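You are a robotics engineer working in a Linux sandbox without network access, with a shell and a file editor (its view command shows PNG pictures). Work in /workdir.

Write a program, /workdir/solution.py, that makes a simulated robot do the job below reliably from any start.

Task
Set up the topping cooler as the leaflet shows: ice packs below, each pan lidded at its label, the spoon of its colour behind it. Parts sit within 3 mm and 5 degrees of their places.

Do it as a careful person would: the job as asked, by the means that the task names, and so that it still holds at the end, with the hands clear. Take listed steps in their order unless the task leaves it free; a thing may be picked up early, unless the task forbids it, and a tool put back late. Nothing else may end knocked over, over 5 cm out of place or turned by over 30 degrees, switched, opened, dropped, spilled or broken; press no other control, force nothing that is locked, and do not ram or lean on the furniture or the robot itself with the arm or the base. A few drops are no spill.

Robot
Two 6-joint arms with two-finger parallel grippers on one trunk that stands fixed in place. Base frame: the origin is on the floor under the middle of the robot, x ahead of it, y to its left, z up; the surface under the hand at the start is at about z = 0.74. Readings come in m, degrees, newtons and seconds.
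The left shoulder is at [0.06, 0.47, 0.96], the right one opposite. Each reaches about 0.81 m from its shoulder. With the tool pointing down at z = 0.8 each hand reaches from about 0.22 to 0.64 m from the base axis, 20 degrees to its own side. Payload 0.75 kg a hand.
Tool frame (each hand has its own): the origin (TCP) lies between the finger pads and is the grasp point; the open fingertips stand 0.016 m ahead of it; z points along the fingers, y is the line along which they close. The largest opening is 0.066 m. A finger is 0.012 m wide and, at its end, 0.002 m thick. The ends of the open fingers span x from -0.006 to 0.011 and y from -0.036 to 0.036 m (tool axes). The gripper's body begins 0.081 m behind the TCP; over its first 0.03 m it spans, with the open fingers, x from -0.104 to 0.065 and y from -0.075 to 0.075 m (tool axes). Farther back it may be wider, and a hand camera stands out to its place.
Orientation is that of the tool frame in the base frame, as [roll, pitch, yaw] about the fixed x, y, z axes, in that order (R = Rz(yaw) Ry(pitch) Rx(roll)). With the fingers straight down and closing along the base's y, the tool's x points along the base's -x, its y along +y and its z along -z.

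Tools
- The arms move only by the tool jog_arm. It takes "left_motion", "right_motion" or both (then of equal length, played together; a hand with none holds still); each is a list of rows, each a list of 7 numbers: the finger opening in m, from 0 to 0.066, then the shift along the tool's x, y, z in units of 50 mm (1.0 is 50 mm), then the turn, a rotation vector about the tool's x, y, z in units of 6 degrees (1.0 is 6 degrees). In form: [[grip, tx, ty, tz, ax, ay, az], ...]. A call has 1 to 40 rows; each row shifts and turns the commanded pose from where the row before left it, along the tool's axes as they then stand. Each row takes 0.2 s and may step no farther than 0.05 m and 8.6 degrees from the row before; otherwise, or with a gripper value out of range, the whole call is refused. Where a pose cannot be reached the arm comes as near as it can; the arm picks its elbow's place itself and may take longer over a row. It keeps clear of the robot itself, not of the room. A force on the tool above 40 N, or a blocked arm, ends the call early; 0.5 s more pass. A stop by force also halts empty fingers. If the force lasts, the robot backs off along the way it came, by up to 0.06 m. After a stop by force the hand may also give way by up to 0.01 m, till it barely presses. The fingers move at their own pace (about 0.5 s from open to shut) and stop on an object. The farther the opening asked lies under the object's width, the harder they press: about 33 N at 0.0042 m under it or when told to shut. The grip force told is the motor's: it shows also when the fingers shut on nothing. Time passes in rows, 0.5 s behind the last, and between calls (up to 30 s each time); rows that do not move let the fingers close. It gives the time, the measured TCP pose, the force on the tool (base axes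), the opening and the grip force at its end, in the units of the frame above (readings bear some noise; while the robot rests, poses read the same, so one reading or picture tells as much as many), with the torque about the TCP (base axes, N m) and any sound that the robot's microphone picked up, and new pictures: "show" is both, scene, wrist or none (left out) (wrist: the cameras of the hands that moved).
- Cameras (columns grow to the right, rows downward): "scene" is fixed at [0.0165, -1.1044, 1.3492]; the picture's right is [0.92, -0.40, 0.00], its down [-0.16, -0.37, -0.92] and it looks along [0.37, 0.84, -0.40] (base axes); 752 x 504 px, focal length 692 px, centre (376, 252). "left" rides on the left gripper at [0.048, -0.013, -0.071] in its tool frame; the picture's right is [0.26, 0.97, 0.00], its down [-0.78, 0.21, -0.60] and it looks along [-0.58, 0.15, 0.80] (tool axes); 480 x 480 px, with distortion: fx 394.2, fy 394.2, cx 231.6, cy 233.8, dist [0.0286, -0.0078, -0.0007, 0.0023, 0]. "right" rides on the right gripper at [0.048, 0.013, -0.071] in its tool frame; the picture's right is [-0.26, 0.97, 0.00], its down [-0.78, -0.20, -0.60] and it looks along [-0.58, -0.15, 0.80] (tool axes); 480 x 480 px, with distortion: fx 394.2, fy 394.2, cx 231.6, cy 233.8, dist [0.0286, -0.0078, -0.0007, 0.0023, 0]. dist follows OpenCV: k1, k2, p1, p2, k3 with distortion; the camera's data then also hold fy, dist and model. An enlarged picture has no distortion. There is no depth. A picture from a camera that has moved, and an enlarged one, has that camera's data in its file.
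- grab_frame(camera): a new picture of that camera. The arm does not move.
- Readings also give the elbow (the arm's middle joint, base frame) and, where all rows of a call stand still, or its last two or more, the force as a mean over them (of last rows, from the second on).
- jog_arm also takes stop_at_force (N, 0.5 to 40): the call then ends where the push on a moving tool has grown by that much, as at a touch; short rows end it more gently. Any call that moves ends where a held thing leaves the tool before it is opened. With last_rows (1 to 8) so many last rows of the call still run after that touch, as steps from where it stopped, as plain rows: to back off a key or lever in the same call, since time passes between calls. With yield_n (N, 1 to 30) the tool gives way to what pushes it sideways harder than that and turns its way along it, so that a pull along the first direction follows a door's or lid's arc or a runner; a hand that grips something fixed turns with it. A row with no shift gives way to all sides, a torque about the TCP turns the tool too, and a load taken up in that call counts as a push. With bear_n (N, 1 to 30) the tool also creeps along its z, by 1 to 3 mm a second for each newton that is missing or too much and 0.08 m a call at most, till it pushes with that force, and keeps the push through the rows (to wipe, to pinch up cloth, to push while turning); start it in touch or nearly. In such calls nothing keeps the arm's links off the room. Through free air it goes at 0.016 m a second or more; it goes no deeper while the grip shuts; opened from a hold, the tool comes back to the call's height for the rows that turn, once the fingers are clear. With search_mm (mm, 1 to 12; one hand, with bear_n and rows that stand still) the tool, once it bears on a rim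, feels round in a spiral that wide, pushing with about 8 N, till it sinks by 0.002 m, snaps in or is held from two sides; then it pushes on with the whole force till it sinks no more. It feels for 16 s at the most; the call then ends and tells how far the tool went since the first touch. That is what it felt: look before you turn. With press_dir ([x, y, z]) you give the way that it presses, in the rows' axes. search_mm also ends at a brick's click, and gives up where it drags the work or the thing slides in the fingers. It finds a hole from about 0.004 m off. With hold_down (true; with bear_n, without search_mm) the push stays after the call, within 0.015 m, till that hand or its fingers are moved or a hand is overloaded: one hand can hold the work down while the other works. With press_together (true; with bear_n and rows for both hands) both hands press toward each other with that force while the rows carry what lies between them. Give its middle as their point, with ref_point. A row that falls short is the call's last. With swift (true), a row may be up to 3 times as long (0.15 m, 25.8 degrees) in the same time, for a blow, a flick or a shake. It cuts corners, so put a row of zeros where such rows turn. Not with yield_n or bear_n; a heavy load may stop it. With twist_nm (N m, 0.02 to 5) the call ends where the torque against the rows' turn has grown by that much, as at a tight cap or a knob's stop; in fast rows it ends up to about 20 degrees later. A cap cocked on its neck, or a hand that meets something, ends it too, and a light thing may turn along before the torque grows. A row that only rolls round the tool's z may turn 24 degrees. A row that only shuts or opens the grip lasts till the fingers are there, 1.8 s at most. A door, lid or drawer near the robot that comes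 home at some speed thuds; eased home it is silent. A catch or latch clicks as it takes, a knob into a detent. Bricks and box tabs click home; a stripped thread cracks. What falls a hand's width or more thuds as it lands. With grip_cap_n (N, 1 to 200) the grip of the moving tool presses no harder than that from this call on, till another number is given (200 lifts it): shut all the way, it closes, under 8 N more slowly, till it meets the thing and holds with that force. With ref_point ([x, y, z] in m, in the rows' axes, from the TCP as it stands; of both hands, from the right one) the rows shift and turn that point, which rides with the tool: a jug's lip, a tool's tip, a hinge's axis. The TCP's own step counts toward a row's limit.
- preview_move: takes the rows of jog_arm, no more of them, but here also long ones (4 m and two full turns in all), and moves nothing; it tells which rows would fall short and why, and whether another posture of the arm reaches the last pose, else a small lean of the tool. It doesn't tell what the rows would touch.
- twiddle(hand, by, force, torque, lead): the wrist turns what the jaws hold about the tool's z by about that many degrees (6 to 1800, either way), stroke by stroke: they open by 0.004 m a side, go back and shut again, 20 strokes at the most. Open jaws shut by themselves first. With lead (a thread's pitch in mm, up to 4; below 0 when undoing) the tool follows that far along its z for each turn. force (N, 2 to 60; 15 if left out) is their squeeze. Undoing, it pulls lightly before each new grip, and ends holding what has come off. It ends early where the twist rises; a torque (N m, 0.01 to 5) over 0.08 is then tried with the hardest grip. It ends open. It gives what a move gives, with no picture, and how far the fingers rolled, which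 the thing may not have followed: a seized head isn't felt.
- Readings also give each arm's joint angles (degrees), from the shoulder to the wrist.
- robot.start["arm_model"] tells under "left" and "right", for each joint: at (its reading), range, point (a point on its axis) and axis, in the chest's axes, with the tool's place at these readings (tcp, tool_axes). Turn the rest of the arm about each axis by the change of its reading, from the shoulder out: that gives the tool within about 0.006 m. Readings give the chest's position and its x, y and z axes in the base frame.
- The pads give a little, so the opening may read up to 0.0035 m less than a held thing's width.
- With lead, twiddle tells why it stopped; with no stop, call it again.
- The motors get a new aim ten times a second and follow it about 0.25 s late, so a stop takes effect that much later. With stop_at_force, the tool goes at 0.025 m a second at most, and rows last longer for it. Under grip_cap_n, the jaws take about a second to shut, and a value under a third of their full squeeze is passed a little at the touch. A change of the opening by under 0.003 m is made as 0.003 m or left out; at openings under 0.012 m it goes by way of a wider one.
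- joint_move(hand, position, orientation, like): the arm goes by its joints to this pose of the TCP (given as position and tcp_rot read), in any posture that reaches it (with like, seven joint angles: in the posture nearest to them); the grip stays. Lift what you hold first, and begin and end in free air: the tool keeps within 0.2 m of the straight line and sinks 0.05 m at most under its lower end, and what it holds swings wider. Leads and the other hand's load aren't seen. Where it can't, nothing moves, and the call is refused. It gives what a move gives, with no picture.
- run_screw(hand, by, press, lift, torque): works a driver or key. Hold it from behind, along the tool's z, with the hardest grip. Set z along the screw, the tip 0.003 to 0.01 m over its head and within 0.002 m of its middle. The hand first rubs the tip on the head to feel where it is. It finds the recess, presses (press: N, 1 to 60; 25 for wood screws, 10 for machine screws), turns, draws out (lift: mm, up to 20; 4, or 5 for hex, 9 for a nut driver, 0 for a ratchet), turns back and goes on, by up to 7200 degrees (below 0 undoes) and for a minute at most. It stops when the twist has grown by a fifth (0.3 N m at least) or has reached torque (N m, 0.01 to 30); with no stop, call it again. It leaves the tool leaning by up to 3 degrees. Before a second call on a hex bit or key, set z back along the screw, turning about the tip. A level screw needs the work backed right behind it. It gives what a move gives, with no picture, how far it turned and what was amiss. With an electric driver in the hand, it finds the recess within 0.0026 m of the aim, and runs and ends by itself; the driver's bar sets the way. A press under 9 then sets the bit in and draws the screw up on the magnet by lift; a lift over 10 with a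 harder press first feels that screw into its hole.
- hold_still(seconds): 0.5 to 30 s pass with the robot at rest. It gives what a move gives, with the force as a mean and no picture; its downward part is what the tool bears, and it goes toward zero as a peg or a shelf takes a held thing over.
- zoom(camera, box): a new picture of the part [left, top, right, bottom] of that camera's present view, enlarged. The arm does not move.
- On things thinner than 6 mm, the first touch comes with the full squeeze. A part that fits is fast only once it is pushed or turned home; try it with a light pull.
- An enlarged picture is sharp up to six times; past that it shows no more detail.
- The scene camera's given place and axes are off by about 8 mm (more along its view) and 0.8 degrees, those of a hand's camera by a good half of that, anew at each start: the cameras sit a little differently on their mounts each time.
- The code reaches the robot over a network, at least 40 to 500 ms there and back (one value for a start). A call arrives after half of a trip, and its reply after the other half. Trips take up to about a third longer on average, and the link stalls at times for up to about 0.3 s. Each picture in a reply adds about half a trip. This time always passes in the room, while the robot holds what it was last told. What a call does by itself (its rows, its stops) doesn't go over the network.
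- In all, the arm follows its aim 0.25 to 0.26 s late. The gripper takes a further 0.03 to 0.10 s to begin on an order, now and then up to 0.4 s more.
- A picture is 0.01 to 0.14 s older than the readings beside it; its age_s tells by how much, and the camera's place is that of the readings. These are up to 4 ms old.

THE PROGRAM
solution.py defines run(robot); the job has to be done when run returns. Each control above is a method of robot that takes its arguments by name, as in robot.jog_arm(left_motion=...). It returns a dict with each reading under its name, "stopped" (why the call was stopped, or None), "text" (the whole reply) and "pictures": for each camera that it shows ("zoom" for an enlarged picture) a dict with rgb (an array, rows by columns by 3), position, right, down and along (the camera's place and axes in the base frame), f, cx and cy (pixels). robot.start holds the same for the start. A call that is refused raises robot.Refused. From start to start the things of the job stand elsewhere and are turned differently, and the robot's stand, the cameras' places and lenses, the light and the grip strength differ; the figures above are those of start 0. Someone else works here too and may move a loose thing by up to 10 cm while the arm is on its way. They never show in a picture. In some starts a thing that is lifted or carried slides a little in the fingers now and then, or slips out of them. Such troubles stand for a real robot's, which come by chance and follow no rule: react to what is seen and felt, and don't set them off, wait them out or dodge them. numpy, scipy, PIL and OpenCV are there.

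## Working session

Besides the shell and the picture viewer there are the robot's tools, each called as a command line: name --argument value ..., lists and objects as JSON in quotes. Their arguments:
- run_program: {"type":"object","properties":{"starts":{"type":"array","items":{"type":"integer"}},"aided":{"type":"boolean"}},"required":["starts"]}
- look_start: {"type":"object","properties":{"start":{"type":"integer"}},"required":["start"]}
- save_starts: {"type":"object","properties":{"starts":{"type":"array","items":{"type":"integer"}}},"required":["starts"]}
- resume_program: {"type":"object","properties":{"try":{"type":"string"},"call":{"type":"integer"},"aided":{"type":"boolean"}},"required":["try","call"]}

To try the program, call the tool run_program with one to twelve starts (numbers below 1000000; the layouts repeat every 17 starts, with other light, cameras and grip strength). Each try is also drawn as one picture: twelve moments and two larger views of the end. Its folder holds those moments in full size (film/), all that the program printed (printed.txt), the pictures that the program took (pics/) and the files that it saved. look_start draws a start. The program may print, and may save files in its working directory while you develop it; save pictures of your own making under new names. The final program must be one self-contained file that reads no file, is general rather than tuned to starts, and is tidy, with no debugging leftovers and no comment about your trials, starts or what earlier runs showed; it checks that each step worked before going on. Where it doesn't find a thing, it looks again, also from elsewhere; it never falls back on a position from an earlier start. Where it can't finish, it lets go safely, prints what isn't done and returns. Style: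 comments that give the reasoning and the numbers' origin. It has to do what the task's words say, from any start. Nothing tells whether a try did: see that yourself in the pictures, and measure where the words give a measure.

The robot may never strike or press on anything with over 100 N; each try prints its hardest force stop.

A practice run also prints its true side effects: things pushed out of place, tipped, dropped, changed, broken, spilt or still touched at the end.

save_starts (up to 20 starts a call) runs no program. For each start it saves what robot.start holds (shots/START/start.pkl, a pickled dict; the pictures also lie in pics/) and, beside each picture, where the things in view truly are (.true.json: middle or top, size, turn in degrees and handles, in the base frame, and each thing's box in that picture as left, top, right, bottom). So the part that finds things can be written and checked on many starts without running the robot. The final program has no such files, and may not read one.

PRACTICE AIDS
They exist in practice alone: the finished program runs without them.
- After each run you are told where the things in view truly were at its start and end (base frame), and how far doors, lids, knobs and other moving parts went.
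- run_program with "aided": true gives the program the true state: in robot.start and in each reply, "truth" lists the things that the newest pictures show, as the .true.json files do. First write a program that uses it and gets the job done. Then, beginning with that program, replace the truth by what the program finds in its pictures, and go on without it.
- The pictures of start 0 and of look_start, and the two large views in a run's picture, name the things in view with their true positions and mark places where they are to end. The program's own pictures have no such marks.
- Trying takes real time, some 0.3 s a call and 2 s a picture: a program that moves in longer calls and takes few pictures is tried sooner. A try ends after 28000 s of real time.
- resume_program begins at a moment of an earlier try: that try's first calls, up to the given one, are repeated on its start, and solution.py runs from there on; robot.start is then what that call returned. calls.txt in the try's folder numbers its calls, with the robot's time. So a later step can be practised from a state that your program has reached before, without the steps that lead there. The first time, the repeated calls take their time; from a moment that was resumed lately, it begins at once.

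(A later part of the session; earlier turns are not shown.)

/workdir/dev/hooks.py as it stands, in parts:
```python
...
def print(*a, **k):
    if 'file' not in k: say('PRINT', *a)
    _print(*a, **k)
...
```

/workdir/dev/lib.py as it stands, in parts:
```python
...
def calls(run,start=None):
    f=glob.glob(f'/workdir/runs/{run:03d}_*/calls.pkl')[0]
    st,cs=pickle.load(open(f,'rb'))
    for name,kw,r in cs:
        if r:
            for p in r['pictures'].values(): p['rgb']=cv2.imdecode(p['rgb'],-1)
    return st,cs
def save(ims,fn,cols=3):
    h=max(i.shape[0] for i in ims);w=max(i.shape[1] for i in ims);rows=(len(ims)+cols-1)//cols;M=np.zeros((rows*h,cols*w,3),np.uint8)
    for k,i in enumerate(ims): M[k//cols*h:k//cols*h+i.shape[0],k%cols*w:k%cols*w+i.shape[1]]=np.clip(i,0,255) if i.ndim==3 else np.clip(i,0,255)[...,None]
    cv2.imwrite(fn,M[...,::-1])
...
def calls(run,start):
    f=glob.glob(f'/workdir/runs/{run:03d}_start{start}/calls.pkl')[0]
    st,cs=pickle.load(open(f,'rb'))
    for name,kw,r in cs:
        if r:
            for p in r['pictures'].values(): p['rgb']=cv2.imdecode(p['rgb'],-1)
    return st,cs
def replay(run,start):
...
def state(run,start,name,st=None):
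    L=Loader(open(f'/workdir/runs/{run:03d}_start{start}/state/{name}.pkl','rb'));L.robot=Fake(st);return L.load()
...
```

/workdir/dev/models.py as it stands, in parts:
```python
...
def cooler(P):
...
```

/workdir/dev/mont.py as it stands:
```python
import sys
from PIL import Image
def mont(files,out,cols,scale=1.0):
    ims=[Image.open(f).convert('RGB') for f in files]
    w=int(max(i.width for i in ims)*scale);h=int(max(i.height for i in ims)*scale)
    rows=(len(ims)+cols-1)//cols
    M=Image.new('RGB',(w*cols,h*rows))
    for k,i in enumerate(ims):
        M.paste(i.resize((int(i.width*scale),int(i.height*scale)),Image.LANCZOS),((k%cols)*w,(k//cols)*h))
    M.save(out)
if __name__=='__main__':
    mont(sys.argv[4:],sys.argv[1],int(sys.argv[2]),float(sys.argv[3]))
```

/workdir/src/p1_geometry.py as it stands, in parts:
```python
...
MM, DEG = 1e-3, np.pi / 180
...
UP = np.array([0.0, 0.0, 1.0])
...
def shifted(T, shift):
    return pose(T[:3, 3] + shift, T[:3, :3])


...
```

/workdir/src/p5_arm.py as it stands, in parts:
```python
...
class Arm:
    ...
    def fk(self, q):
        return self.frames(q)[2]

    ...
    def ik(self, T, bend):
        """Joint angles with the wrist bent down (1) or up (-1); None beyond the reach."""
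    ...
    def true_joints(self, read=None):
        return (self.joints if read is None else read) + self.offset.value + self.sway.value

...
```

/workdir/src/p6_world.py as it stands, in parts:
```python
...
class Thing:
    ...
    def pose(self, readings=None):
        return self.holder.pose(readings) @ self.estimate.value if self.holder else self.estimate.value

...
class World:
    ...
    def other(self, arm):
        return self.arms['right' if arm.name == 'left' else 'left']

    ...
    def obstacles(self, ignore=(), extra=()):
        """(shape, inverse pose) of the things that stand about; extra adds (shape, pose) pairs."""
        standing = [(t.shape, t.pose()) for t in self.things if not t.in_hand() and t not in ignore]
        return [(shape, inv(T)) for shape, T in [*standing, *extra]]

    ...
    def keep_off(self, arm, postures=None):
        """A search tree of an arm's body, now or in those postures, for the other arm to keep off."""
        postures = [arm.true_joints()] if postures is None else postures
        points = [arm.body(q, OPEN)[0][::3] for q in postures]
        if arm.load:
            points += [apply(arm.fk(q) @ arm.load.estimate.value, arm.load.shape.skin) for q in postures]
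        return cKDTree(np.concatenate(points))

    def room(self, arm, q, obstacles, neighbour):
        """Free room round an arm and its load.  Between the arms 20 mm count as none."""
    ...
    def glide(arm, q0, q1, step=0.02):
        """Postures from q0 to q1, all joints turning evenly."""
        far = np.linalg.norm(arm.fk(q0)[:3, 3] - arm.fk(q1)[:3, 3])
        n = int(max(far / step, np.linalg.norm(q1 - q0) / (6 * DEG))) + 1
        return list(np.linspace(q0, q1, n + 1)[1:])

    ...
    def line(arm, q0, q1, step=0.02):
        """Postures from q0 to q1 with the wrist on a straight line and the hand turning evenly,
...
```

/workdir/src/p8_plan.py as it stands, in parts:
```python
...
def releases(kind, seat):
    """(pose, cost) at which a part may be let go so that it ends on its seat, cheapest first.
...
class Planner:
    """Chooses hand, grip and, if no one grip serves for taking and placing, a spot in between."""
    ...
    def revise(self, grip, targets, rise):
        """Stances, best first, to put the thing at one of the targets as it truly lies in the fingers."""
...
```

View /workdir/runs/022_start2/film.png

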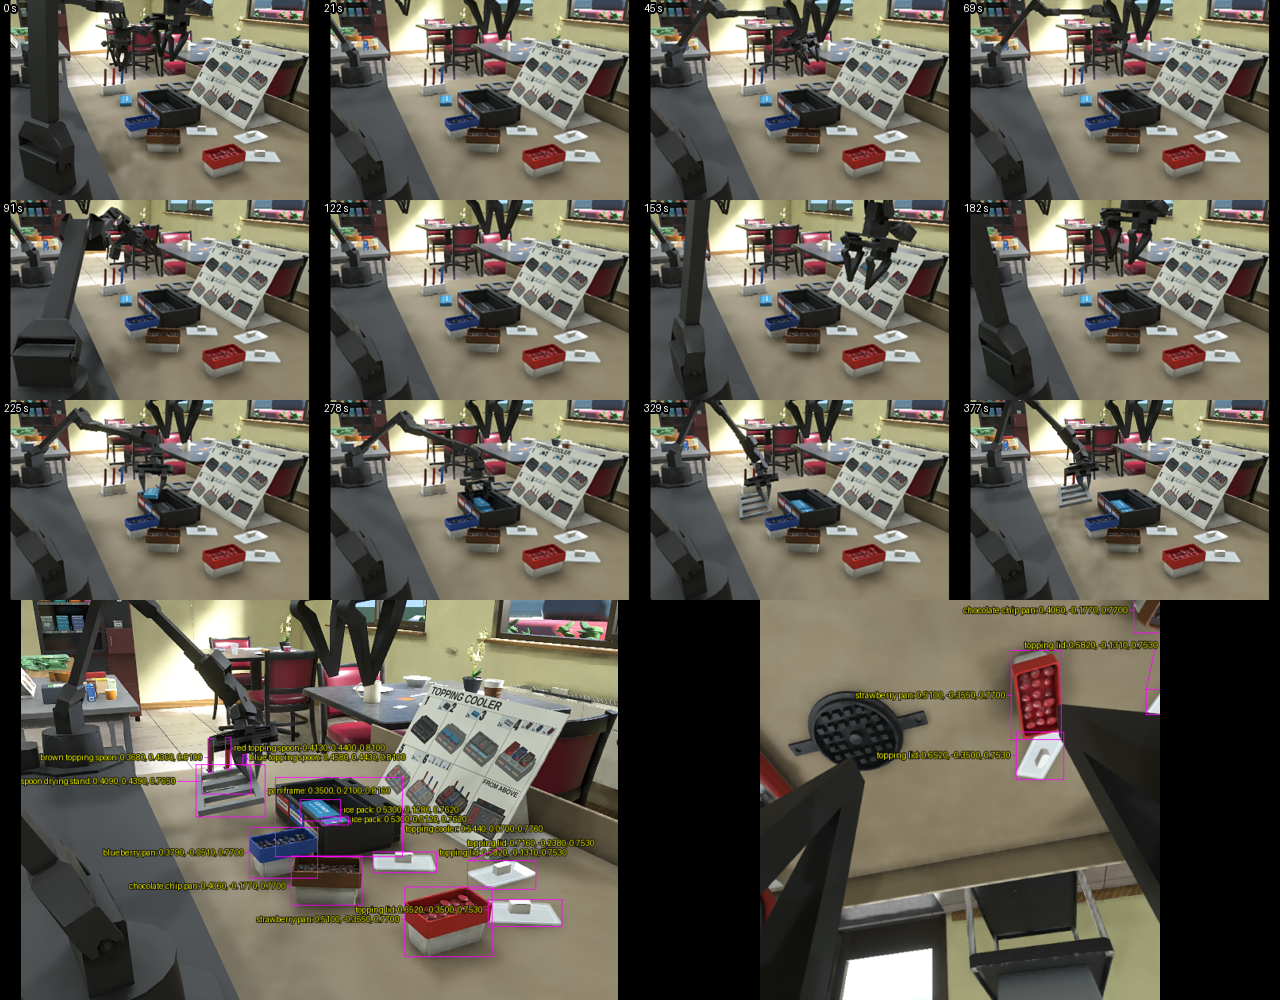

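```bash
cd /workdir; d=runs/022_start2/ov; python3 dev/mont.py dev/m0.png 3 1 $d/0163.png $d/0176.png $d/0179.png $d/0183.png $d/0192.png $d/0219.png; python3 - <<'E'
import sys; sys.path.insert(0,'dev')
from lib import *
st,cs=calls(22,2)
for k,(n,kw,r) in enumerate(cs):
    if k>=174 and r and r.get('truth'):
        for t in r['truth']:
            if 'frame' in t['name']: print(k+1,t)
E
```

```text
175 {'name': 'pan frame', 'centre': [0.772, 0.393, 0.746], 'size': [0.24, 0.13, 0.012], 'yaw': -6.0, 'tilt': 0, 'foot_top_z': [0.74, 0.752]}
176 {'name': 'pan frame', 'centre': [0.772, 0.393, 0.746], 'size': [0.24, 0.13, 0.012], 'yaw': -6.0, 'tilt': 0, 'foot_top_z': [0.74, 0.752]}
177 {'name': 'pan frame', 'centre': [0.764, 0.394, 0.746], 'size': [0.24, 0.13, 0.012], 'yaw': -16.0, 'tilt': 0, 'foot_top_z': [0.74, 0.752]}
178 {'name': 'pan frame', 'centre': [0.76, 0.396, 0.764], 'size': [0.24, 0.13, 0.012], 'yaw': -18.0, 'tilt': 8, 'foot_top_z': [0.748, 0.779]}
179 {'name': 'pan frame', 'centre': [0.76, 0.396, 0.764], 'size': [0.24, 0.13, 0.012], 'yaw': -18.0, 'tilt': 8, 'foot_top_z': [0.748, 0.779]}
180 {'name': 'pan frame', 'centre': [0.757, 0.396, 0.808], 'size': [0.24, 0.13, 0.012], 'yaw': -18.0, 'tilt': 8, 'foot_top_z': [0.792, 0.825]}
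181 {'name': 'pan frame', 'centre': [0.348, 0.211, 0.818], 'size': [0.24, 0.13, 0.012], 'yaw': -102.0, 'tilt': 8, 'foot_top_z': [0.802, 0.834]}
182 {'name': 'pan frame', 'centre': [0.349, 0.212, 0.766], 'size': [0.24, 0.13, 0.012], 'yaw': -101.0, 'tilt': 8, 'foot_top_z': [0.749, 0.783]}
183 {'name': 'pan frame', 'centre': [0.349, 0.212, 0.766], 'size': [0.24, 0.13, 0.012], 'yaw': -101.0, 'tilt': 8, 'foot_top_z': [0.749, 0.783]}
184 {'name': 'pan frame', 'centre': [0.347, 0.214, 0.813], 'size': [0.24, 0.13, 0.012], 'yaw': -101.0, 'tilt': 8, 'foot_top_z': [0.796, 0.83]}
185 {'name': 'pan frame', 'centre': [0.351, 0.212, 0.763], 'size': [0.24, 0.13, 0.012], 'yaw': -101.0, 'tilt': 8, 'foot_top_z': [0.748, 0.779]}
186 {'name': 'pan frame', 'centre': [0.351, 0.212, 0.763], 'size': [0.24, 0.13, 0.012], 'yaw': -101.0, 'tilt': 8, 'foot_top_z': [0.748, 0.779]}
187 {'name': 'pan frame', 'centre': [0.352, 0.213, 0.812], 'size': [0.24, 0.13, 0.012], 'yaw': -101.0, 'tilt': 8, 'foot_top_z': [0.795, 0.828]}
188 {'name': 'pan frame', 'centre': [0.35, 0.21, 0.767], 'size': [0.24, 0.13, 0.012], 'yaw': -102.0, 'tilt': 8, 'foot_top_z': [0.751, 0.782]}
189 {'name': 'pan frame', 'centre': [0.35, 0.21, 0.767], 'size': [0.24, 0.13, 0.012], 'yaw': -102.0, 'tilt': 8, 'foot_top_z': [0.751, 0.782]}
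190 {'name': 'pan frame', 'centre': [0.349, 0.21, 0.816], 'size': [0.24, 0.13, 0.012], 'yaw': -102.0, 'tilt': 8, 'foot_top_z': [0.801, 0.832]}
191 {'name': 'pan frame', 'centre': [0.348, 0.21, 0.766], 'size': [0.24, 0.13, 0.012], 'yaw': -102.0, 'tilt': 8, 'foot_top_z': [0.75, 0.782]}
192 {'name': 'pan frame', 'centre': [0.348, 0.21, 0.766], 'size': [0.24, 0.13, 0.012], 'yaw': -102.0, 'tilt': 8, 'foot_top_z': [0.75, 0.782]}
193 {'name': 'pan frame', 'centre': [0.349, 0.209, 0.816], 'size': [0.24, 0.13, 0.012], 'yaw': -101.0, 'tilt': 8, 'foot_top_z': [0.8, 0.831]}
194 {'name': 'pan frame', 'centre': [0.35, 0.207, 0.768], 'size': [0.24, 0.13, 0.012], 'yaw': -102.0, 'tilt': 8, 'foot_top_z': [0.752, 0.785]}
195 {'name': 'pan frame', 'centre': [0.35, 0.207, 0.768], 'size': [0.24, 0.13, 0.012], 'yaw': -102.0, 'tilt': 8, 'foot_top_z': [0.752, 0.785]}
196 {'name': 'pan frame', 'centre': [0.349, 0.208, 0.818], 'size': [0.24, 0.13, 0.012], 'yaw': -101.0, 'tilt': 8, 'foot_top_z': [0.802, 0.833]}
197 {'name': 'pan frame', 'centre': [0.352, 0.211, 0.768], 'size': [0.24, 0.13, 0.012], 'yaw': -101.0, 'tilt': 8, 'foot_top_z': [0.752, 0.783]}
198 {'name': 'pan frame', 'centre': [0.352, 0.211, 0.768], 'size': [0.24, 0.13, 0.012], 'yaw': -101.0, 'tilt': 8, 'foot_top_z': [0.752, 0.783]}
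199 {'name': 'pan frame', 'centre': [0.352, 0.211, 0.815], 'size': [0.24, 0.13, 0.012], 'yaw': -101.0, 'tilt': 8, 'foot_top_z': [0.799, 0.83]}
200 {'name': 'pan frame', 'centre': [0.351, 0.209, 0.765], 'size': [0.24, 0.13, 0.012], 'yaw': -101.0, 'tilt': 9, 'foot_top_z': [0.749, 0.782]}
201 {'name': 'pan frame', 'centre': [0.351, 0.209, 0.765], 'size': [0.24, 0.13, 0.012], 'yaw': -101.0, 'tilt': 9, 'foot_top_z': [0.749, 0.782]}
202 {'name': 'pan frame', 'centre': [0.351, 0.209, 0.815], 'size': [0.24, 0.13, 0.012], 'yaw': -102.0, 'tilt': 8, 'foot_top_z': [0.799, 0.831]}
203 {'name': 'pan frame', 'centre': [0.351, 0.209, 0.766], 'size': [0.24, 0.13, 0.012], 'yaw': -102.0, 'tilt': 9, 'foot_top_z': [0.75, 0.783]}
204 {'name': 'pan frame', 'centre': [0.351, 0.209, 0.766], 'size': [0.24, 0.13, 0.012], 'yaw': -102.0, 'tilt': 9, 'foot_top_z': [0.75, 0.783]}
205 {'name': 'pan frame', 'centre': [0.35, 0.209, 0.816], 'size': [0.24, 0.13, 0.012], 'yaw': -101.0, 'tilt': 8, 'foot_top_z': [0.8, 0.831]}
206 {'name': 'pan frame', 'centre': [0.35, 0.209, 0.768], 'size': [0.24, 0.13, 0.012], 'yaw': -101.0, 'tilt': 9, 'foot_top_z': [0.752, 0.784]}
207 {'name': 'pan frame', 'centre': [0.35, 0.209, 0.768], 'size': [0.24, 0.13, 0.012], 'yaw': -101.0, 'tilt': 9, 'foot_top_z': [0.752, 0.784]}
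208 {'name': 'pan frame', 'centre': [0.35, 0.209, 0.817], 'size': [0.24, 0.13, 0.012], 'yaw': -101.0, 'tilt': 8, 'foot_top_z': [0.802, 0.832]}
209 {'name': 'pan frame', 'centre': [0.353, 0.21, 0.767], 'size': [0.24, 0.13, 0.012], 'yaw': -101.0, 'tilt': 8, 'foot_top_z': [0.751, 0.783]}
210 {'name': 'pan frame', 'centre': [0.353, 0.21, 0.767], 'size': [0.24, 0.13, 0.012], 'yaw': -101.0, 'tilt': 8, 'foot_top_z': [0.751, 0.783]}
211 {'name': 'pan frame', 'centre': [0.353, 0.209, 0.817], 'size': [0.24, 0.13, 0.012], 'yaw': -101.0, 'tilt': 8, 'foot_top_z': [0.801, 0.832]}
212 {'name': 'pan frame', 'centre': [0.351, 0.206, 0.767], 'size': [0.24, 0.13, 0.012], 'yaw': -101.0, 'tilt': 9, 'foot_top_z': [0.751, 0.783]}
213 {'name': 'pan frame', 'centre': [0.351, 0.206, 0.767], 'size': [0.24, 0.13, 0.012], 'yaw': -101.0, 'tilt': 9, 'foot_top_z': [0.751, 0.783]}
214 {'name': 'pan frame', 'centre': [0.35, 0.207, 0.816], 'size': [0.24, 0.13, 0.012], 'yaw': -102.0, 'tilt': 9, 'foot_top_z': [0.8, 0.831]}
215 {'name': 'pan frame', 'centre': [0.352, 0.21, 0.767], 'size': [0.24, 0.13, 0.012], 'yaw': -101.0, 'tilt': 9, 'foot_top_z': [0.751, 0.784]}
216 {'name': 'pan frame', 'centre': [0.352, 0.21, 0.767], 'size': [0.24, 0.13, 0.012], 'yaw': -101.0, 'tilt': 9, 'foot_top_z': [0.751, 0.784]}
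217 {'name': 'pan frame', 'centre': [0.352, 0.211, 0.816], 'size': [0.24, 0.13, 0.012], 'yaw': -101.0, 'tilt': 9, 'foot_top_z': [0.801, 0.832]}
218 {'name': 'pan frame', 'centre': [0.35, 0.21, 0.767], 'size': [0.24, 0.13, 0.012], 'yaw': -101.0, 'tilt': 8, 'foot_top_z': [0.751, 0.782]}
219 {'name': 'pan frame', 'centre': [0.35, 0.21, 0.767], 'size': [0.24, 0.13, 0.012], 'yaw': -101.0, 'tilt': 8, 'foot_top_z': [0.751, 0.782]}
220 {'name': 'pan frame', 'centre': [0.35, 0.21, 0.816], 'size': [0.24, 0.13, 0.012], 'yaw': -101.0, 'tilt': 8, 'foot_top_z': [0.801, 0.832]}
```

View /workdir/dev/m0.png

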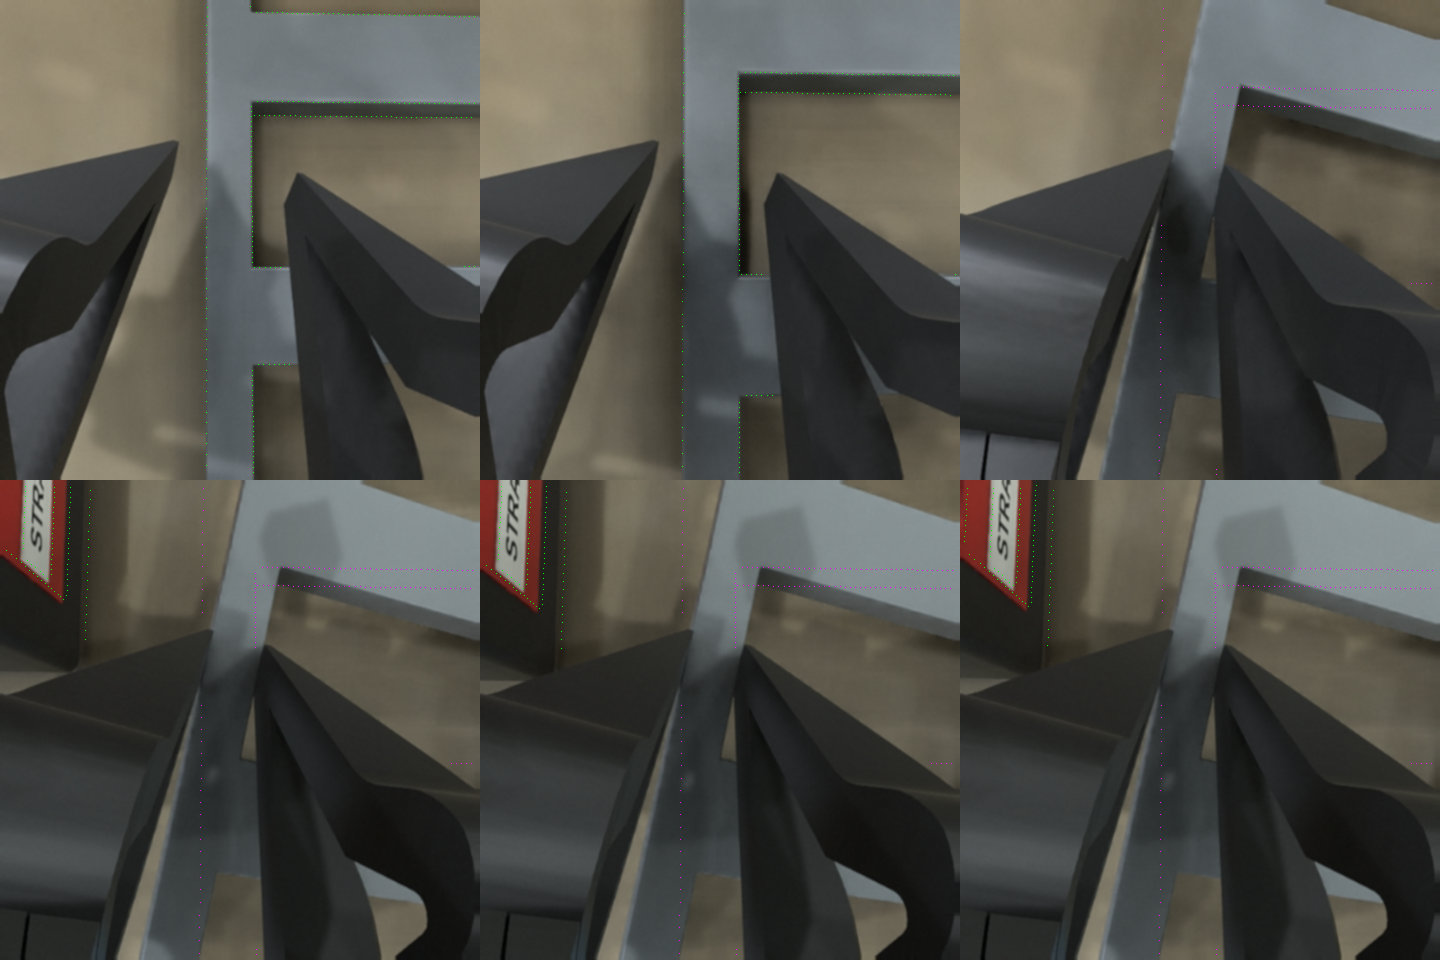

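```bash
cd /workdir; grep -A28 "LEG call 288" runs/022_start1/log.txt | cut -c1-200; ls runs/022_start1/state | tail -5; grep -B12 -A6 "LEG call 127" runs/022_start3/log.txt | cut -c1-220; sed -n 1,45p runs/022_start2/log.txt | cut -c1-170
```

```text
LEG call 288 t=458 blue pan right g=0.0 at [ 0.3   -0.     0.741] c=0.4 tilt=30F q=[ 56  33 100  39  26 114] -> seat [ 0.529 -0.021  0.777] c=0.8 tilt=30F q=[  51   56   48  -27   59 -120]
      travel right 28 [ 56.  27.  99.  31.  33. 123.] [-0.13  0.46 -0.13  0.01  0.28  0.24]
   picture 291 right
    see right blue pan [(115, 0.8)] [(115, 0.8)] [-1.7  0.  -0.1  0.  -0.1  0.1]
      settle [3.7 2.3 1.5] [-0.2  0.3 -0.1  0.2 -0.  -0.3]
   picture 295 right
    see right blue pan [(120, 0.78)] [(120, 0.78)] [ 0.2  0.1  0.  -0.  -0.  -0. ]
      settle [2.1 1.1] [-0.2  0.4 -0.2  0.2  0.  -0.3]
      settle [0.9] [-0.2  0.3 -0.2  0.2  0.1 -0.3]
      settle [2.3 1.7 0.5] [-0.1  0.3 -0.3 -0.   0.1 -0.1]
   picture 301 right
    see right blue pan [(123, 0.78)] [(123, 0.78)] [ 0.   0.  -0.1 -0.  -0.   0. ]
      settle [0.7] [-0.1  0.3 -0.3 -0.   0.1 -0.1]
    gripped 57.4
   picture 304 right
    see right blue pan [(106, 0.79)] [(106, 0.79)] [(106, 0.79)] [ 0.9 -0.   0.1 -0.1  0.  -0.1]
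    in hand [-0.5  0.1  0.4  0.2 -0.  -0. ]
PRINT no clear way for the right arm; trying again
PRINT no clear way for the right arm; trying again
PRINT no clear way for the right arm; trying again
PRINT no clear way for the right arm; trying again
PRINT no clear way for the right arm; trying again
PRINT no clear way for the right arm; trying again
PRINT no clear way for the right arm; trying again
PRINT no clear way for the right arm; trying again
PRINT no clear way for the right arm; trying again
PRINT no clear way for the right arm; trying again
PRINT no clear way for the right arm; trying again
PRINT no clear way for the right arm; trying again
pic0288.pkl
pic0291.pkl
pic0295.pkl
pic0301.pkl
pic0304.pkl
   picture 121 left
   picture 122 scene
    see scene left cooler [(587, 0.73), (81, 0.41)] [(587, 0.73), (82, 0.39)] [-0.1 -0.   0.   0.   0.   0. ]
    see left scene ice pack [(70, 0.58), (28, 0.53)] [(70, 0.58), (28, 0.53)] [(70, 0.58), (28, 0.53)] [-0.  -0.   0.   0.   0.1 -0. ]
    hover [ 0.2 -2.   4.   0.8  0.1  0.1]
      settle [2.6] [-0.1 -0.4  0.1 -0.1 -0.4  0.1]
   picture 126 left
   picture 127 scene
    see scene left cooler [(653, 0.73), (307, 0.54)] [(653, 0.72), (307, 0.54)] [ 0. -0. -0. -0. -0.  0.]
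    see left scene ice pack [(75, 0.42), (35, 0.0)] [(74, 0.52), (30, 0.06)] [ 1.4 -1.7 -4.9 -3.8  5.3 -0.9]
  off seat 7.2 11.9 [0.942 0.884 7.083] TRUE (array([0., 1., 0.]), -90.0, 0)
  plan ice pack 21.7 None
LEG call 127 t=243 ice pack left g=3.2 at [0.586 0.008 0.761] c=3.4 tilt=27F q=[ -34   67   35  -19   58 -113] -> spot [ 0.3  -0.12  0.74] c=0.4 tilt=30F q=[-56  59  56 -33  56 -99]
PRINT no clear way for the left arm; trying again
  plan ice pack 21.7 None
LEG call 128 t=250 ice pack left g=3.2 at [0.586 0.008 0.761] c=3.4 tilt=27F q=[ -34   67   35  -19   58 -113] -> spot [ 0.3  -0.12  0.74] c=0.4 tilt=30F q=[-56  59  56 -33  56 -99]
PRINT no clear way for the left arm; trying again
  plan ice pack 21.7 None
LEG call 129 t=254 ice pack left g=3.2 at [0.586 0.008 0.761] c=3.4 tilt=27F q=[ -34   67   35  -19   58 -113] -> spot [ 0.3  -0.12  0.74] c=0.4 tilt=30F q=[-56  59  56 -33  56 -99]
      travel right 13 [  8. -26.  98.  -1.  98.   8.] [ 0.5   0.37  0.25 -0.39  0.14  0.46]
      travel left 17 [-19. -14. 102.  -2. 100. -14.] [-0.56  0.85 -0.06  0.82  0.44 -0.79]
      travel left 11 [-17.  20.  69.  -1.  99.  -7.] [ 0.19  0.55 -0.24  0.33  0.23  0.24]
      travel left 12 [-44.  21.  69.  -3.  99. -20.] [ 0.1  -0.01  0.99 -0.03 -0.45  0.07]
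      travel left 8 [-47.   6.  85. -11.  97. -52.] [ 0.16 -0.02 -0.19 -0.38  0.1   0.3 ]
      travel left 15 [ -8. -26.  98.   1.  98.  -8.] [-1.12 -0.08 -0.91  0.69  0.31 -1.11]
      travel right 6 [ 19. -14. 102.   2. 100.  14.] [ 0.26  0.04  0.05 -0.03  0.23 -0.05]
      travel right 11 [17. 20. 69.  1. 99.  7.] [-0.3   0.2  -0.29  0.    0.12  0.17]
      travel right 12 [44. 21. 69.  3. 99. 20.] [ 0.   -0.3   0.61 -0.2  -0.37 -0.37]
      travel right 8 [47.  6. 85. 11. 97. 52.] [-0.01  0.07 -0.13  0.13  0.17 -0.26]
      travel right 15 [  8. -26.  98.  -1.  98.   8.] [ 0.    0.06 -0.56 -0.08 -0.16  0.38]
   cooler [1.03, 0.84, 0.75]
    cooler [0.568 0.081 0.74 ] 0.69 [439. 209.  35.] [0.68 0.74 0.55]
    cooler [0.571 0.036 0.74 ] 0.69 [439. 209.] [0.68 0.74]
    cooler [0.565 0.126 0.74 ] 0.63 [439. 191.  42.] [0.68 0.57 0.49]
      travel left 30 [ -33.   42.   47.  -15.   64. -150.] [ 0.08  0.04 -0.03 -0.17 -0.06  0.17]
      travel left 24 [-28.   4. 116. -87.  14. -85.] [ 0.02  0.35 -0.23 -0.51  0.48  0.33]
      travel left 27 [-57.  17.  89.  16.  59. -49.] [-0.16 -0.37  0.3   0.61 -0.55 -0.45]
      travel left 27 [-68.  48.  44.  60.  96.  84.] [-0.03  0.29 -0.49  0.47  0.33  0.01]
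      travel left 21 [-15.  42.  49. -20.  89.  90.] [-0.06 -0.14  0.41 -0.28 -0.46  0.06]
      travel left 29 [-41.  18. 100.  34.  15. 140.] [ 0.02 -0.02  0.22  0.81 -0.1  -0.85]
      travel left 32 [ -8. -26.  98.   1.  98.  -8.] [ 0.06 -0.54  0.12 -0.51  0.19  0.52]
      travel right 31 [  64.   50.   32.  -45.   76. -113.] [-0.29  0.19 -0.08 -0.03  0.21 -0.19]
      travel right 16 [  56.   21.   92.  -69.   24. -100.] [-0.04 -0.48  0.85 -0.23 -0.79  0.47]
      travel right 25 [ 38.  30.  69.  13.  65. -41.] [ 0.11  0.18 -0.42  0.53 -0.06 -0.37]
      travel right 19 [ 65.  47.  40. -15.  80.  50.] [ 0.11  0.09 -0.26 -0.03  0.49 -0.23]
      travel right 27 [ 36.  24.  88.  65.  23. 105.] [-0.05 -0.16  0.25 -0.1   0.33  0.4 ]
      travel right 13 [ 33.  43.  46.  38.  56. 126.] [-0.17  0.47 -0.9   0.09  0.67  0.07]
      travel right 28 [  8. -26.  98.  -1.  98.   8.] [ 0.78 -0.53  0.64  0.15 -0.29  0.37]
  calibration [0.75 0.73 0.73 0.71 0.7  0.69 0.67 0.66 0.65 0.66 0.63 0.58 0.58 0.56 0.55] [-0.89 -0.07 -0.11  1.42 -0.21  1.47] [-0.58 -0.2   0.    0.83  1.29  0.42]
  calibration [0.74 0.72 0.73 0.71 0.7  0.69 0.67 0.65 0.66 0.66 0.63 0.58 0.58 0.56 0.55] [-0.9  -0.06 -0.13  1.42 -0.21  1.48] [-0.59 -0.22  0.03  0.82  1.3   0.43]
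  calibration [0.74 0.73 0.73 0.71 0.7  0.69 0.67 0.66 0.66 0.66 0.63 0.58 0.58 0.56 0.55] [-0.9  -0.06 -0.13  1.42 -0.22  1.48] [-0.59 -0.22  0.03  0.82  1.3   0.44]
    see scene cooler [(245, 0.69)] [-0.  0. -0.  0.  0.  0.]
    see scene cooler [(592, 0.64)] [ 0.  0. -0.  0. -0.  0.]
   leaflet [1.02, 0.84, 0.82]
    leaflet [0.835 0.027 0.74 ] 0.8 [77. 58. 43. 36.] [0.89 0.91 0.65 0.74]
    leaflet [ 0.835 -0.06   0.74 ] 0.65 [54. 54. 23. 31.] [0.76 0.68 0.8  0.38]
    leaflet [0.835 0.072 0.74 ] 0.8 [77. 58. 43. 36.] [0.89 0.91 0.65 0.74]
   frame [1.5]
    frame [0.775 0.39  0.74 ] 0.8 [219. 164. 105.] [0.79 0.79 0.86]
   red pan [1.39]
    red pan [ 0.511 -0.357  0.74 ] 0.78 [78. 59. 51. 31.] [0.75 0.83 0.78 0.87]
   blue pan [0.86]
    blue pan [ 0.379 -0.054  0.74 ] 0.81 [78. 28.] [0.85 0.85]
   brown pan [1.32]
```

```bash
cd /workdir; sed -n 46,85p runs/022_start2/log.txt | grep -v travel | cut -c1-170; cat > dev/t25.py <<'E'
from lib import *
st,cs=calls(22,1);job=state(22,1,'pic0304',st);W=job.world;arm=W.arms['right'];th=arm.load
g,give,fin=job.plan
seat=job.steps[0][1]
P=Planner(W,th);S=P.revise(g.grip,releases('pan',job.cooler.pose()@seat),0.052)
q0=arm.true_joints();print((q0/DEG).round())
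for s in S:
    q=arm.ik(shifted(arm.fk(s.joints),UP*.052),np.sign(s.joints[4]));print(round(s.cost,1),(q/DEG).round())
    for h in (0,.02,.04,.06,.1):
        a=arm.ik(shifted(arm.fk(q0),UP*h+UP*(arm.fk(q)[2,3]-arm.fk(q0)[2,3])),1);b=arm.ik(shifted(arm.fk(q),UP*h),1)
        if b is None: continue
        L=W.line(arm,a,b);G=W.glide(arm,a,b)
        tilt=lambda q:np.arccos((arm.fk(q)@th.estimate.value)[2,2])/DEG
        print(h,(a/DEG).round(),(b/DEG).round(),L and len(L),max(map(tilt,G)))
        if L: print(np.array([W.room(arm,x,W.obstacles(),W.keep_off(W.other(arm))) for x in L[::3]])/MM)
E
cd dev; python3 t25.py
```

```text
    brown pan [ 0.406 -0.177  0.74 ] 0.68 [77. 69. 43. 20.] [0.63 0.68 0.8  0.76]
   ice pack [1.53, 1.52]
    ice pack [0.541 0.321 0.74 ] 0.66 [42. 30. 28. 14.] [0.71 0.81 0.64 0.46]
    ice pack [0.427 0.279 0.74 ] 0.67 [43. 25. 34. 21.] [0.66 0.83 0.59 0.81]
   ice pack [1.54]
    ice pack [0.541 0.321 0.74 ] 0.67 [42. 30. 28. 14.] [0.7  0.81 0.64 0.62]
   stand [1.2, 1.14, 1.11]
    stand [ 0.574 -0.138  0.74 ] 0.15 [68. 71.] [0.18 0.13]
    stand [ 0.631 -0.348  0.74 ] 0.13 [69. 68. 51.] [0.26 0.07 0.04]
    stand [ 0.688 -0.246  0.74 ] 0.09 [73. 52. 56. 59.] [0.25 0.03 0.02 0.05]
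   stand [1.25, 1.24, 1.17]
    stand [ 0.571 -0.141  0.74 ] 0.13 [70.] [0.14]
    stand [ 0.679 -0.24   0.74 ] 0.19 [72. 72.] [0.27 0.12]
    stand [ 0.625 -0.348  0.74 ] 0.15 [50. 65. 33. 56.] [0.36 0.13 0.06 0.03]
   stand [1.15, 1.14, 1.08, 0.92]
    stand [ 0.568 -0.135  0.74 ] 0.14 [53. 67. 39. 65.] [0.22 0.06 0.01 0.24]
    stand [ 0.628 -0.345  0.74 ] 0.16 [77. 61. 52.] [0.25 0.15 0.06]
    stand [ 0.688 -0.243  0.74 ] 0.16 [75. 56. 61. 49.] [0.28 0.12 0.09 0.1 ]
    stand [0.409 0.432 0.74 ] 0.59 [72. 24.] [0.61 0.63]
   lid [1.58, 1.56, 1.55]
[ 56.  30. 100.  35.  29. 118.]
1.3 [ 51.  53.  43. 155. -65.  57.]
0 [ 56.  23.  98.  28.  37. 127.] [  51.   53.   43.  -25.   65. -123.] 55 50.06405978688523
[ 35.     33.056   9.868  -9.834 -20.483 -20.94  -13.919  -5.428  13.556  35.     35.     35.     35.     18.817   2.126  -7.675  -7.695  -7.693  18.126]
0.02 [ 56.  21.  96.  26.  40. 129.] [  51.   53.   41.  -24.   68. -125.] 55 50.372916938304435
[35.    35.     9.868 -1.194 -1.171 -1.124 -1.072 -0.998 13.556 35.    35.    35.    35.    35.    12.654 12.288 12.273 12.271 28.961]
0.04 [ 56.  20.  95.  24.  43. 131.] [  51.   52.   37.  -24.   72. -126.] 55 50.70819941196015
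[35.    35.    21.197 18.806 18.81  18.873 18.928 19.002 23.381 35.    35.    35.    35.    35.    32.543 32.288 32.273 32.271 35.   ]
0.06 [ 56.  18.  93.  23.  46. 133.] [  51.   53.   33.  -23.   76. -128.] 55 51.031830797778085
[35. 35. 35. 35. 35. 35. 35. 35. 35. 35. 35. 35. 35. 35. 35. 35. 35. 35. 35.]
0.8 [  51.   53.   43.  -25.   65. -123.]
0 [ 56.  23.  98.  28.  37. 127.] [  51.   53.   43.  -25.   65. -123.] 55 50.06405978688523
[ 35.     33.056   9.868  -9.834 -20.483 -20.94  -13.919  -5.428  13.556  35.     35.     35.     35.     18.817   2.126  -7.675  -7.695  -7.693  18.126]
0.02 [ 56.  21.  96.  26.  40. 129.] [  51.   53.   41.  -24.   68. -125.] 55 50.372916938304435
[35.    35.     9.868 -1.194 -1.171 -1.124 -1.072 -0.998 13.556 35.    35.    35.    35.    35.    12.654 12.288 12.273 12.271 28.961]
0.04 [ 56.  20.  95.  24.  43. 131.] [  51.   52.   37.  -24.   72. -126.] 55 50.70819941196014
[35.    35.    21.197 18.806 18.81  18.873 18.928 19.002 23.381 35.    35.    35.    35.    35.    32.543 32.288 32.273 32.271 35.   ]
0.06 [ 56.  18.  93.  23.  46. 133.] [  51.   53.   33.  -23.   76. -128.] 55 51.031830797778085
[35. 35. 35. 35. 35. 35. 35. 35. 35. 35. 35. 35. 35. 35. 35. 35. 35. 35. 35.]
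```

```bash
cd /workdir; cat > dev/t26.py <<'E'
from lib import *
W,views=replay(22,2)
save([v.image for v in views[:8]],'m0.png',4)
E
cd dev; python3 t26.py; python3 -c "
import cv2;i=cv2.imread('m0.png');cv2.imwrite('m0.png',cv2.resize(i,None,fx=.7,fy=.7,interpolation=cv2.INTER_AREA))"
```

```text
(no output)
```

View /workdir/dev/m0.png

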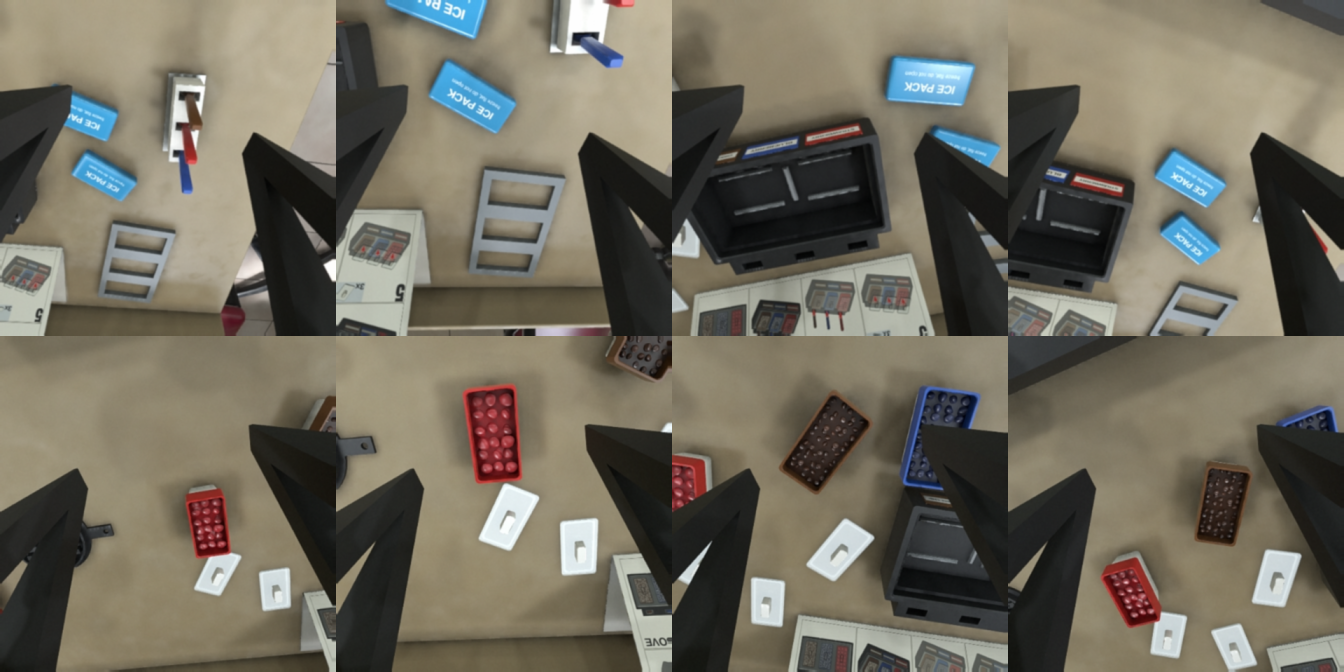

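```bash
cd /workdir; sed -n '/LEG call 213/,/LEG call 268/p' runs/022_start1/log.txt | tail -48 | cut -c1-200; python3 - <<'E'
import sys; sys.path.insert(0,'dev')
from lib import *
st,cs=calls(22,1)
for k,(n,kw,r) in enumerate(cs):
    if 232<=k<268 and r and r.get('truth'):
        print(k+1,n,[(t['name'][:5],t['centre'],t['yaw'],t['tilt']) for t in r['truth'] if 'chip pan' in t['name'] or 'frame' in t['name'] or 'cooler' == t['name'][-6:]], r.get('right_gripper_width'))
E
```

```text
   picture 235 right
   picture 236 scene
    see scene right cooler [(399, 0.73), (40, 0.37)] [(399, 0.73), (40, 0.37)] [-0.1 -0.  -0.1 -0.  -0.  -0. ]
    see right frame [(50, 0.78)] [ 0.  -0.1 -0.   0.   0.   0. ]
    see right ice pack [] [0. 0. 0. 0. 0. 0.]
    see right ice pack [] [0. 0. 0. 0. 0. 0.]
    see right scene brown pan [(107, 0.47), (152, 0.58)] [(108, 0.74), (153, 0.41)] [(110, 0.75), (154, 0.68)] [ 1.2  1.6  1.4  1.  -1.   0.4]
      settle [1.6 1.8 1.8 1. ] [-0.3  0.2 -0.7  0.3  0.3 -0.4]
      settle [2.1 0.5] [-0.3  0.1 -0.5  0.3  0.3 -0.4]
      settle [0.7] [-0.3  0.1 -0.5  0.3  0.3 -0.3]
      settle [1.6 1.5] [-0.3  0.2 -0.4  0.4  0.4 -0.5]
      settle [1.5 1.  1.  0.7] [-0.3  0.3 -0.4  0.4  0.4 -0.5]
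   picture 248 right
   picture 249 scene
    see scene right cooler [(443, 0.75), (54, 0.49)] [(443, 0.75), (55, 0.51)] [-0.2 -0.7  0.3 -0.   0.  -0. ]
    see right frame [(56, 0.36)] [ 0.2 -0.   0.1  0.   0.  -0. ]
    see right ice pack [] [0. 0. 0. 0. 0. 0.]
    see right ice pack [] [0. 0. 0. 0. 0. 0.]
    see right scene brown pan [(109, 0.67), (113, 0.62)] [(109, 0.67), (113, 0.64)] [(109, 0.67), (113, 0.62)] [ 0.1 -0.  -0.   0.   0.  -0. ]
    hover [-0.9  0.5  0.1  0.1  0.3 -0.3]
      settle [1.5] [-0.3  0.3 -0.4  0.4  0.4 -0.5]
      settle [1.5 1.1 1.2 1.4 1.5 1.5] [-0.3  0.3 -0.3  0.2  0.4 -0.4]
   picture 255 right
   picture 256 scene
    see scene right cooler [(445, 0.76), (57, 0.33)] [(445, 0.76), (57, 0.33)] [-0.1 -0.  -0.  -0.  -0.  -0. ]
    see right frame [(55, 0.36)] [ 0. -0.  0. -0. -0. -0.]
    see right ice pack [] [0. 0. 0. 0. 0. 0.]
    see right ice pack [] [0. 0. 0. 0. 0. 0.]
    see right scene brown pan [(109, 0.68), (114, 0.67)] [(109, 0.68), (115, 0.67)] [(107, 0.73), (112, 0.43)] [ 0.1 -0.   0.1 -0.   0.  -0. ]
    hover [-1.8  0.2  0.1  0.2  0.4 -0.1]
      settle [2.1] [-0.3  0.3 -0.3  0.2  0.4 -0.4]
      settle [2.1 2.2 1.7 1.1 1.2 1.3] [-0.4  0.3 -0.2  0.1  0.4 -0.3]
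   picture 262 right
   picture 263 scene
    see scene right cooler [(445, 0.75), (57, 0.33)] [(445, 0.75), (57, 0.33)] [-0.  0.  0.  0. -0. -0.]
    see right frame [(55, 0.35)] [ 0. -0.  0. -0. -0. -0.]
    see right ice pack [] [0. 0. 0. 0. 0. 0.]
    see right ice pack [] [0. 0. 0. 0. 0. 0.]
    see right scene brown pan [(109, 0.67), (114, 0.71)] [(109, 0.67), (114, 0.72)] [(108, 0.72), (109, 0.43)] [ 0.   0.  -0.   0.  -0.1 -0. ]
    hover [-1.7  0.  -0.2  0.   0.   0. ]
      settle [1.9] [-0.4  0.3 -0.2  0.1  0.4 -0.3]
   picture 267 right
   picture 268 scene
    see scene right cooler [(474, 0.76), (143, 0.44)] [(474, 0.76), (143, 0.44)] [-0.1  0.   0.   0.   0.   0. ]
    see right scene brown pan [(102, 0.64), (148, 0.77)] [(105, 0.79), (153, 0.24)] [-0.1 -0.2 -0.4  0.2 -0.   0. ]
  off seat 1.9 0.2 [-1.82  -0.286 -0.388] TRUE (array([-2., -2.,  0.]), -90.0, 0)
  plan blue pan 4.4 None
LEG call 268 t=425 blue pan right g=0.0 at [ 0.505 -0.201  0.741] c=1.5 tilt=0 q=[31 45 72  0 64 31] -> spot [0.3  0.   0.74] c=0.4 tilt=0 q=[ 63  46  69   0  65 -27]
233 jog_arm [('pan f', [0.53, -0.031, 0.804], -90.0, 0), ('choco', [0.53, -0.11, 0.84], -90.0, 0), ('toppi', [0.544, -0.03, 0.776], -90.0, 0)] 0.0574
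234 jog_arm [('pan f', [0.53, -0.031, 0.804], -90.0, 0), ('choco', [0.53, -0.11, 0.843], -90.0, 1), ('toppi', [0.544, -0.03, 0.776], -90.0, 0)] 0.0574
235 grab_frame [('pan f', [0.53, -0.031, 0.804], -90.0, 0), ('choco', [0.53, -0.11, 0.843], -90.0, 1), ('toppi', [0.544, -0.03, 0.776], -90.0, 0)] None
236 zoom [('pan f', [0.53, -0.031, 0.804], -90.0, 0), ('choco', [0.53, -0.11, 0.843], -90.0, 1), ('toppi', [0.544, -0.03, 0.776], -90.0, 0)] None
237 jog_arm [('pan f', [0.53, -0.031, 0.804], -90.0, 0), ('choco', [0.528, -0.111, 0.841], -90.0, 0), ('toppi', [0.544, -0.03, 0.776], -90.0, 0)] 0.0574
238 jog_arm [('pan f', [0.53, -0.031, 0.804], -90.0, 0), ('choco', [0.528, -0.112, 0.84], -90.0, 0), ('toppi', [0.544, -0.03, 0.776], -90.0, 0)] 0.0574
239 jog_arm [('pan f', [0.53, -0.031, 0.804], -90.0, 0), ('choco', [0.529, -0.111, 0.841], -90.0, 0), ('toppi', [0.544, -0.03, 0.776], -90.0, 0)] 0.0574
240 jog_arm [('pan f', [0.53, -0.031, 0.804], -90.0, 0), ('choco', [0.53, -0.109, 0.829], -90.0, 0), ('toppi', [0.544, -0.03, 0.776], -90.0, 0)] 0.0574
241 jog_arm [('pan f', [0.53, -0.031, 0.804], -90.0, 0), ('choco', [0.529, -0.11, 0.828], -90.0, 0), ('toppi', [0.544, -0.03, 0.776], -90.0, 0)] 0.0574
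242 jog_arm [('pan f', [0.53, -0.031, 0.804], -90.0, 0), ('choco', [0.529, -0.11, 0.818], -90.0, 0), ('toppi', [0.544, -0.03, 0.776], -90.0, 0)] 0.0574
243 jog_arm [('pan f', [0.53, -0.031, 0.804], -90.0, 0), ('choco', [0.53, -0.111, 0.806], -90.0, 0), ('toppi', [0.544, -0.03, 0.776], -90.0, 0)] 0.0574
244 jog_arm [('pan f', [0.53, -0.031, 0.804], -90.0, 0), ('choco', [0.53, -0.11, 0.806], -90.0, 0), ('toppi', [0.544, -0.03, 0.776], -90.0, 0)] 0.0574
245 jog_arm [('pan f', [0.53, -0.031, 0.804], -90.0, 0), ('choco', [0.529, -0.111, 0.806], -90.0, 0), ('toppi', [0.544, -0.03, 0.776], -90.0, 0)] 0.0574
246 jog_arm [('pan f', [0.53, -0.031, 0.804], -90.0, 0), ('choco', [0.529, -0.111, 0.806], -90.0, 0), ('toppi', [0.544, -0.03, 0.776], -90.0, 0)] 0.0574
247 jog_arm [('pan f', [0.53, -0.031, 0.804], -90.0, 0), ('choco', [0.529, -0.111, 0.806], -90.0, 0), ('toppi', [0.544, -0.03, 0.776], -90.0, 0)] 0.0574
248 grab_frame [('pan f', [0.53, -0.031, 0.804], -90.0, 0), ('choco', [0.529, -0.111, 0.806], -90.0, 0), ('toppi', [0.544, -0.03, 0.776], -90.0, 0)] None
249 zoom [('pan f', [0.53, -0.031, 0.804], -90.0, 0), ('choco', [0.529, -0.111, 0.806], -90.0, 0), ('toppi', [0.544, -0.03, 0.776], -90.0, 0)] None
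250 jog_arm [('pan f', [0.53, -0.031, 0.804], -90.0, 0), ('choco', [0.529, -0.111, 0.807], -90.0, 0), ('toppi', [0.544, -0.03, 0.776], -90.0, 0)] 0.0574
251 jog_arm [('pan f', [0.53, -0.031, 0.804], -90.0, 0), ('choco', [0.529, -0.111, 0.806], -90.0, 0), ('toppi', [0.544, -0.03, 0.776], -90.0, 0)] 0.0574
252 jog_arm [('pan f', [0.529, -0.031, 0.804], -90.0, 0), ('choco', [0.528, -0.111, 0.806], -90.0, 0), ('toppi', [0.544, -0.03, 0.776], -90.0, 0)] 0.0574
253 jog_arm [('pan f', [0.529, -0.031, 0.804], -90.0, 0), ('choco', [0.528, -0.111, 0.806], -90.0, 0), ('toppi', [0.544, -0.03, 0.776], -90.0, 0)] 0.0574
254 jog_arm [('pan f', [0.529, -0.031, 0.804], -90.0, 0), ('choco', [0.528, -0.111, 0.807], -90.0, 0), ('toppi', [0.544, -0.03, 0.776], -90.0, 0)] 0.0574
255 grab_frame [('pan f', [0.529, -0.031, 0.804], -90.0, 0), ('choco', [0.528, -0.111, 0.807], -90.0, 0), ('toppi', [0.544, -0.03, 0.776], -90.0, 0)] None
256 zoom [('pan f', [0.529, -0.031, 0.804], -90.0, 0), ('choco', [0.528, -0.111, 0.807], -90.0, 0), ('toppi', [0.544, -0.03, 0.776], -90.0, 0)] None
257 jog_arm [('pan f', [0.529, -0.031, 0.804], -90.0, 0), ('choco', [0.528, -0.111, 0.808], -90.0, 0), ('toppi', [0.544, -0.03, 0.776], -90.0, 0)] 0.0574
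258 jog_arm [('pan f', [0.529, -0.031, 0.804], -90.0, 0), ('choco', [0.529, -0.111, 0.806], -90.0, 0), ('toppi', [0.544, -0.03, 0.776], -90.0, 0)] 0.0574
259 jog_arm [('pan f', [0.529, -0.031, 0.804], -90.0, 0), ('choco', [0.528, -0.111, 0.806], -90.0, 0), ('toppi', [0.544, -0.03, 0.776], -90.0, 0)] 0.0574
260 jog_arm [('pan f', [0.529, -0.031, 0.804], -90.0, 0), ('choco', [0.528, -0.111, 0.806], -90.0, 0), ('toppi', [0.544, -0.03, 0.776], -90.0, 0)] 0.0574
261 jog_arm [('pan f', [0.529, -0.031, 0.804], -90.0, 0), ('choco', [0.528, -0.111, 0.806], -90.0, 0), ('toppi', [0.544, -0.03, 0.776], -90.0, 0)] 0.0574
262 grab_frame [('pan f', [0.529, -0.031, 0.804], -90.0, 0), ('choco', [0.528, -0.111, 0.806], -90.0, 0), ('toppi', [0.544, -0.03, 0.776], -90.0, 0)] None
263 zoom [('pan f', [0.529, -0.031, 0.804], -90.0, 0), ('choco', [0.528, -0.111, 0.806], -90.0, 0), ('toppi', [0.544, -0.03, 0.776], -90.0, 0)] None
264 jog_arm [('pan f', [0.529, -0.031, 0.804], -90.0, 0), ('choco', [0.528, -0.111, 0.806], -90.0, 0), ('toppi', [0.544, -0.03, 0.776], -90.0, 0)] 0.066
265 jog_arm [('pan f', [0.529, -0.031, 0.804], -90.0, 0), ('choco', [0.528, -0.111, 0.806], -90.0, 0), ('toppi', [0.544, -0.03, 0.776], -90.0, 0)] 0.066
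266 jog_arm [('pan f', [0.529, -0.031, 0.804], -90.0, 0), ('choco', [0.528, -0.111, 0.806], -90.0, 0), ('toppi', [0.544, -0.03, 0.776], -90.0, 0)] 0.066
267 grab_frame [('pan f', [0.529, -0.031, 0.804], -90.0, 0), ('choco', [0.528, -0.111, 0.806], -90.0, 0), ('toppi', [0.544, -0.03, 0.776], -90.0, 0)] None
268 zoom [('pan f', [0.529, -0.031, 0.804], -90.0, 0), ('choco', [0.528, -0.111, 0.806], -90.0, 0), ('toppi', [0.544, -0.03, 0.776], -90.0, 0)] None
```

```bash
cd /workdir; d=runs/022_start1/ov; python3 dev/mont.py dev/m0.png 3 1.3 $d/0235.png $d/0248.png $d/0267.png; python3 dev/mont.py dev/m1.png 2 1 $d/0249.png $d/0268.png
```

```text
(no output)
```

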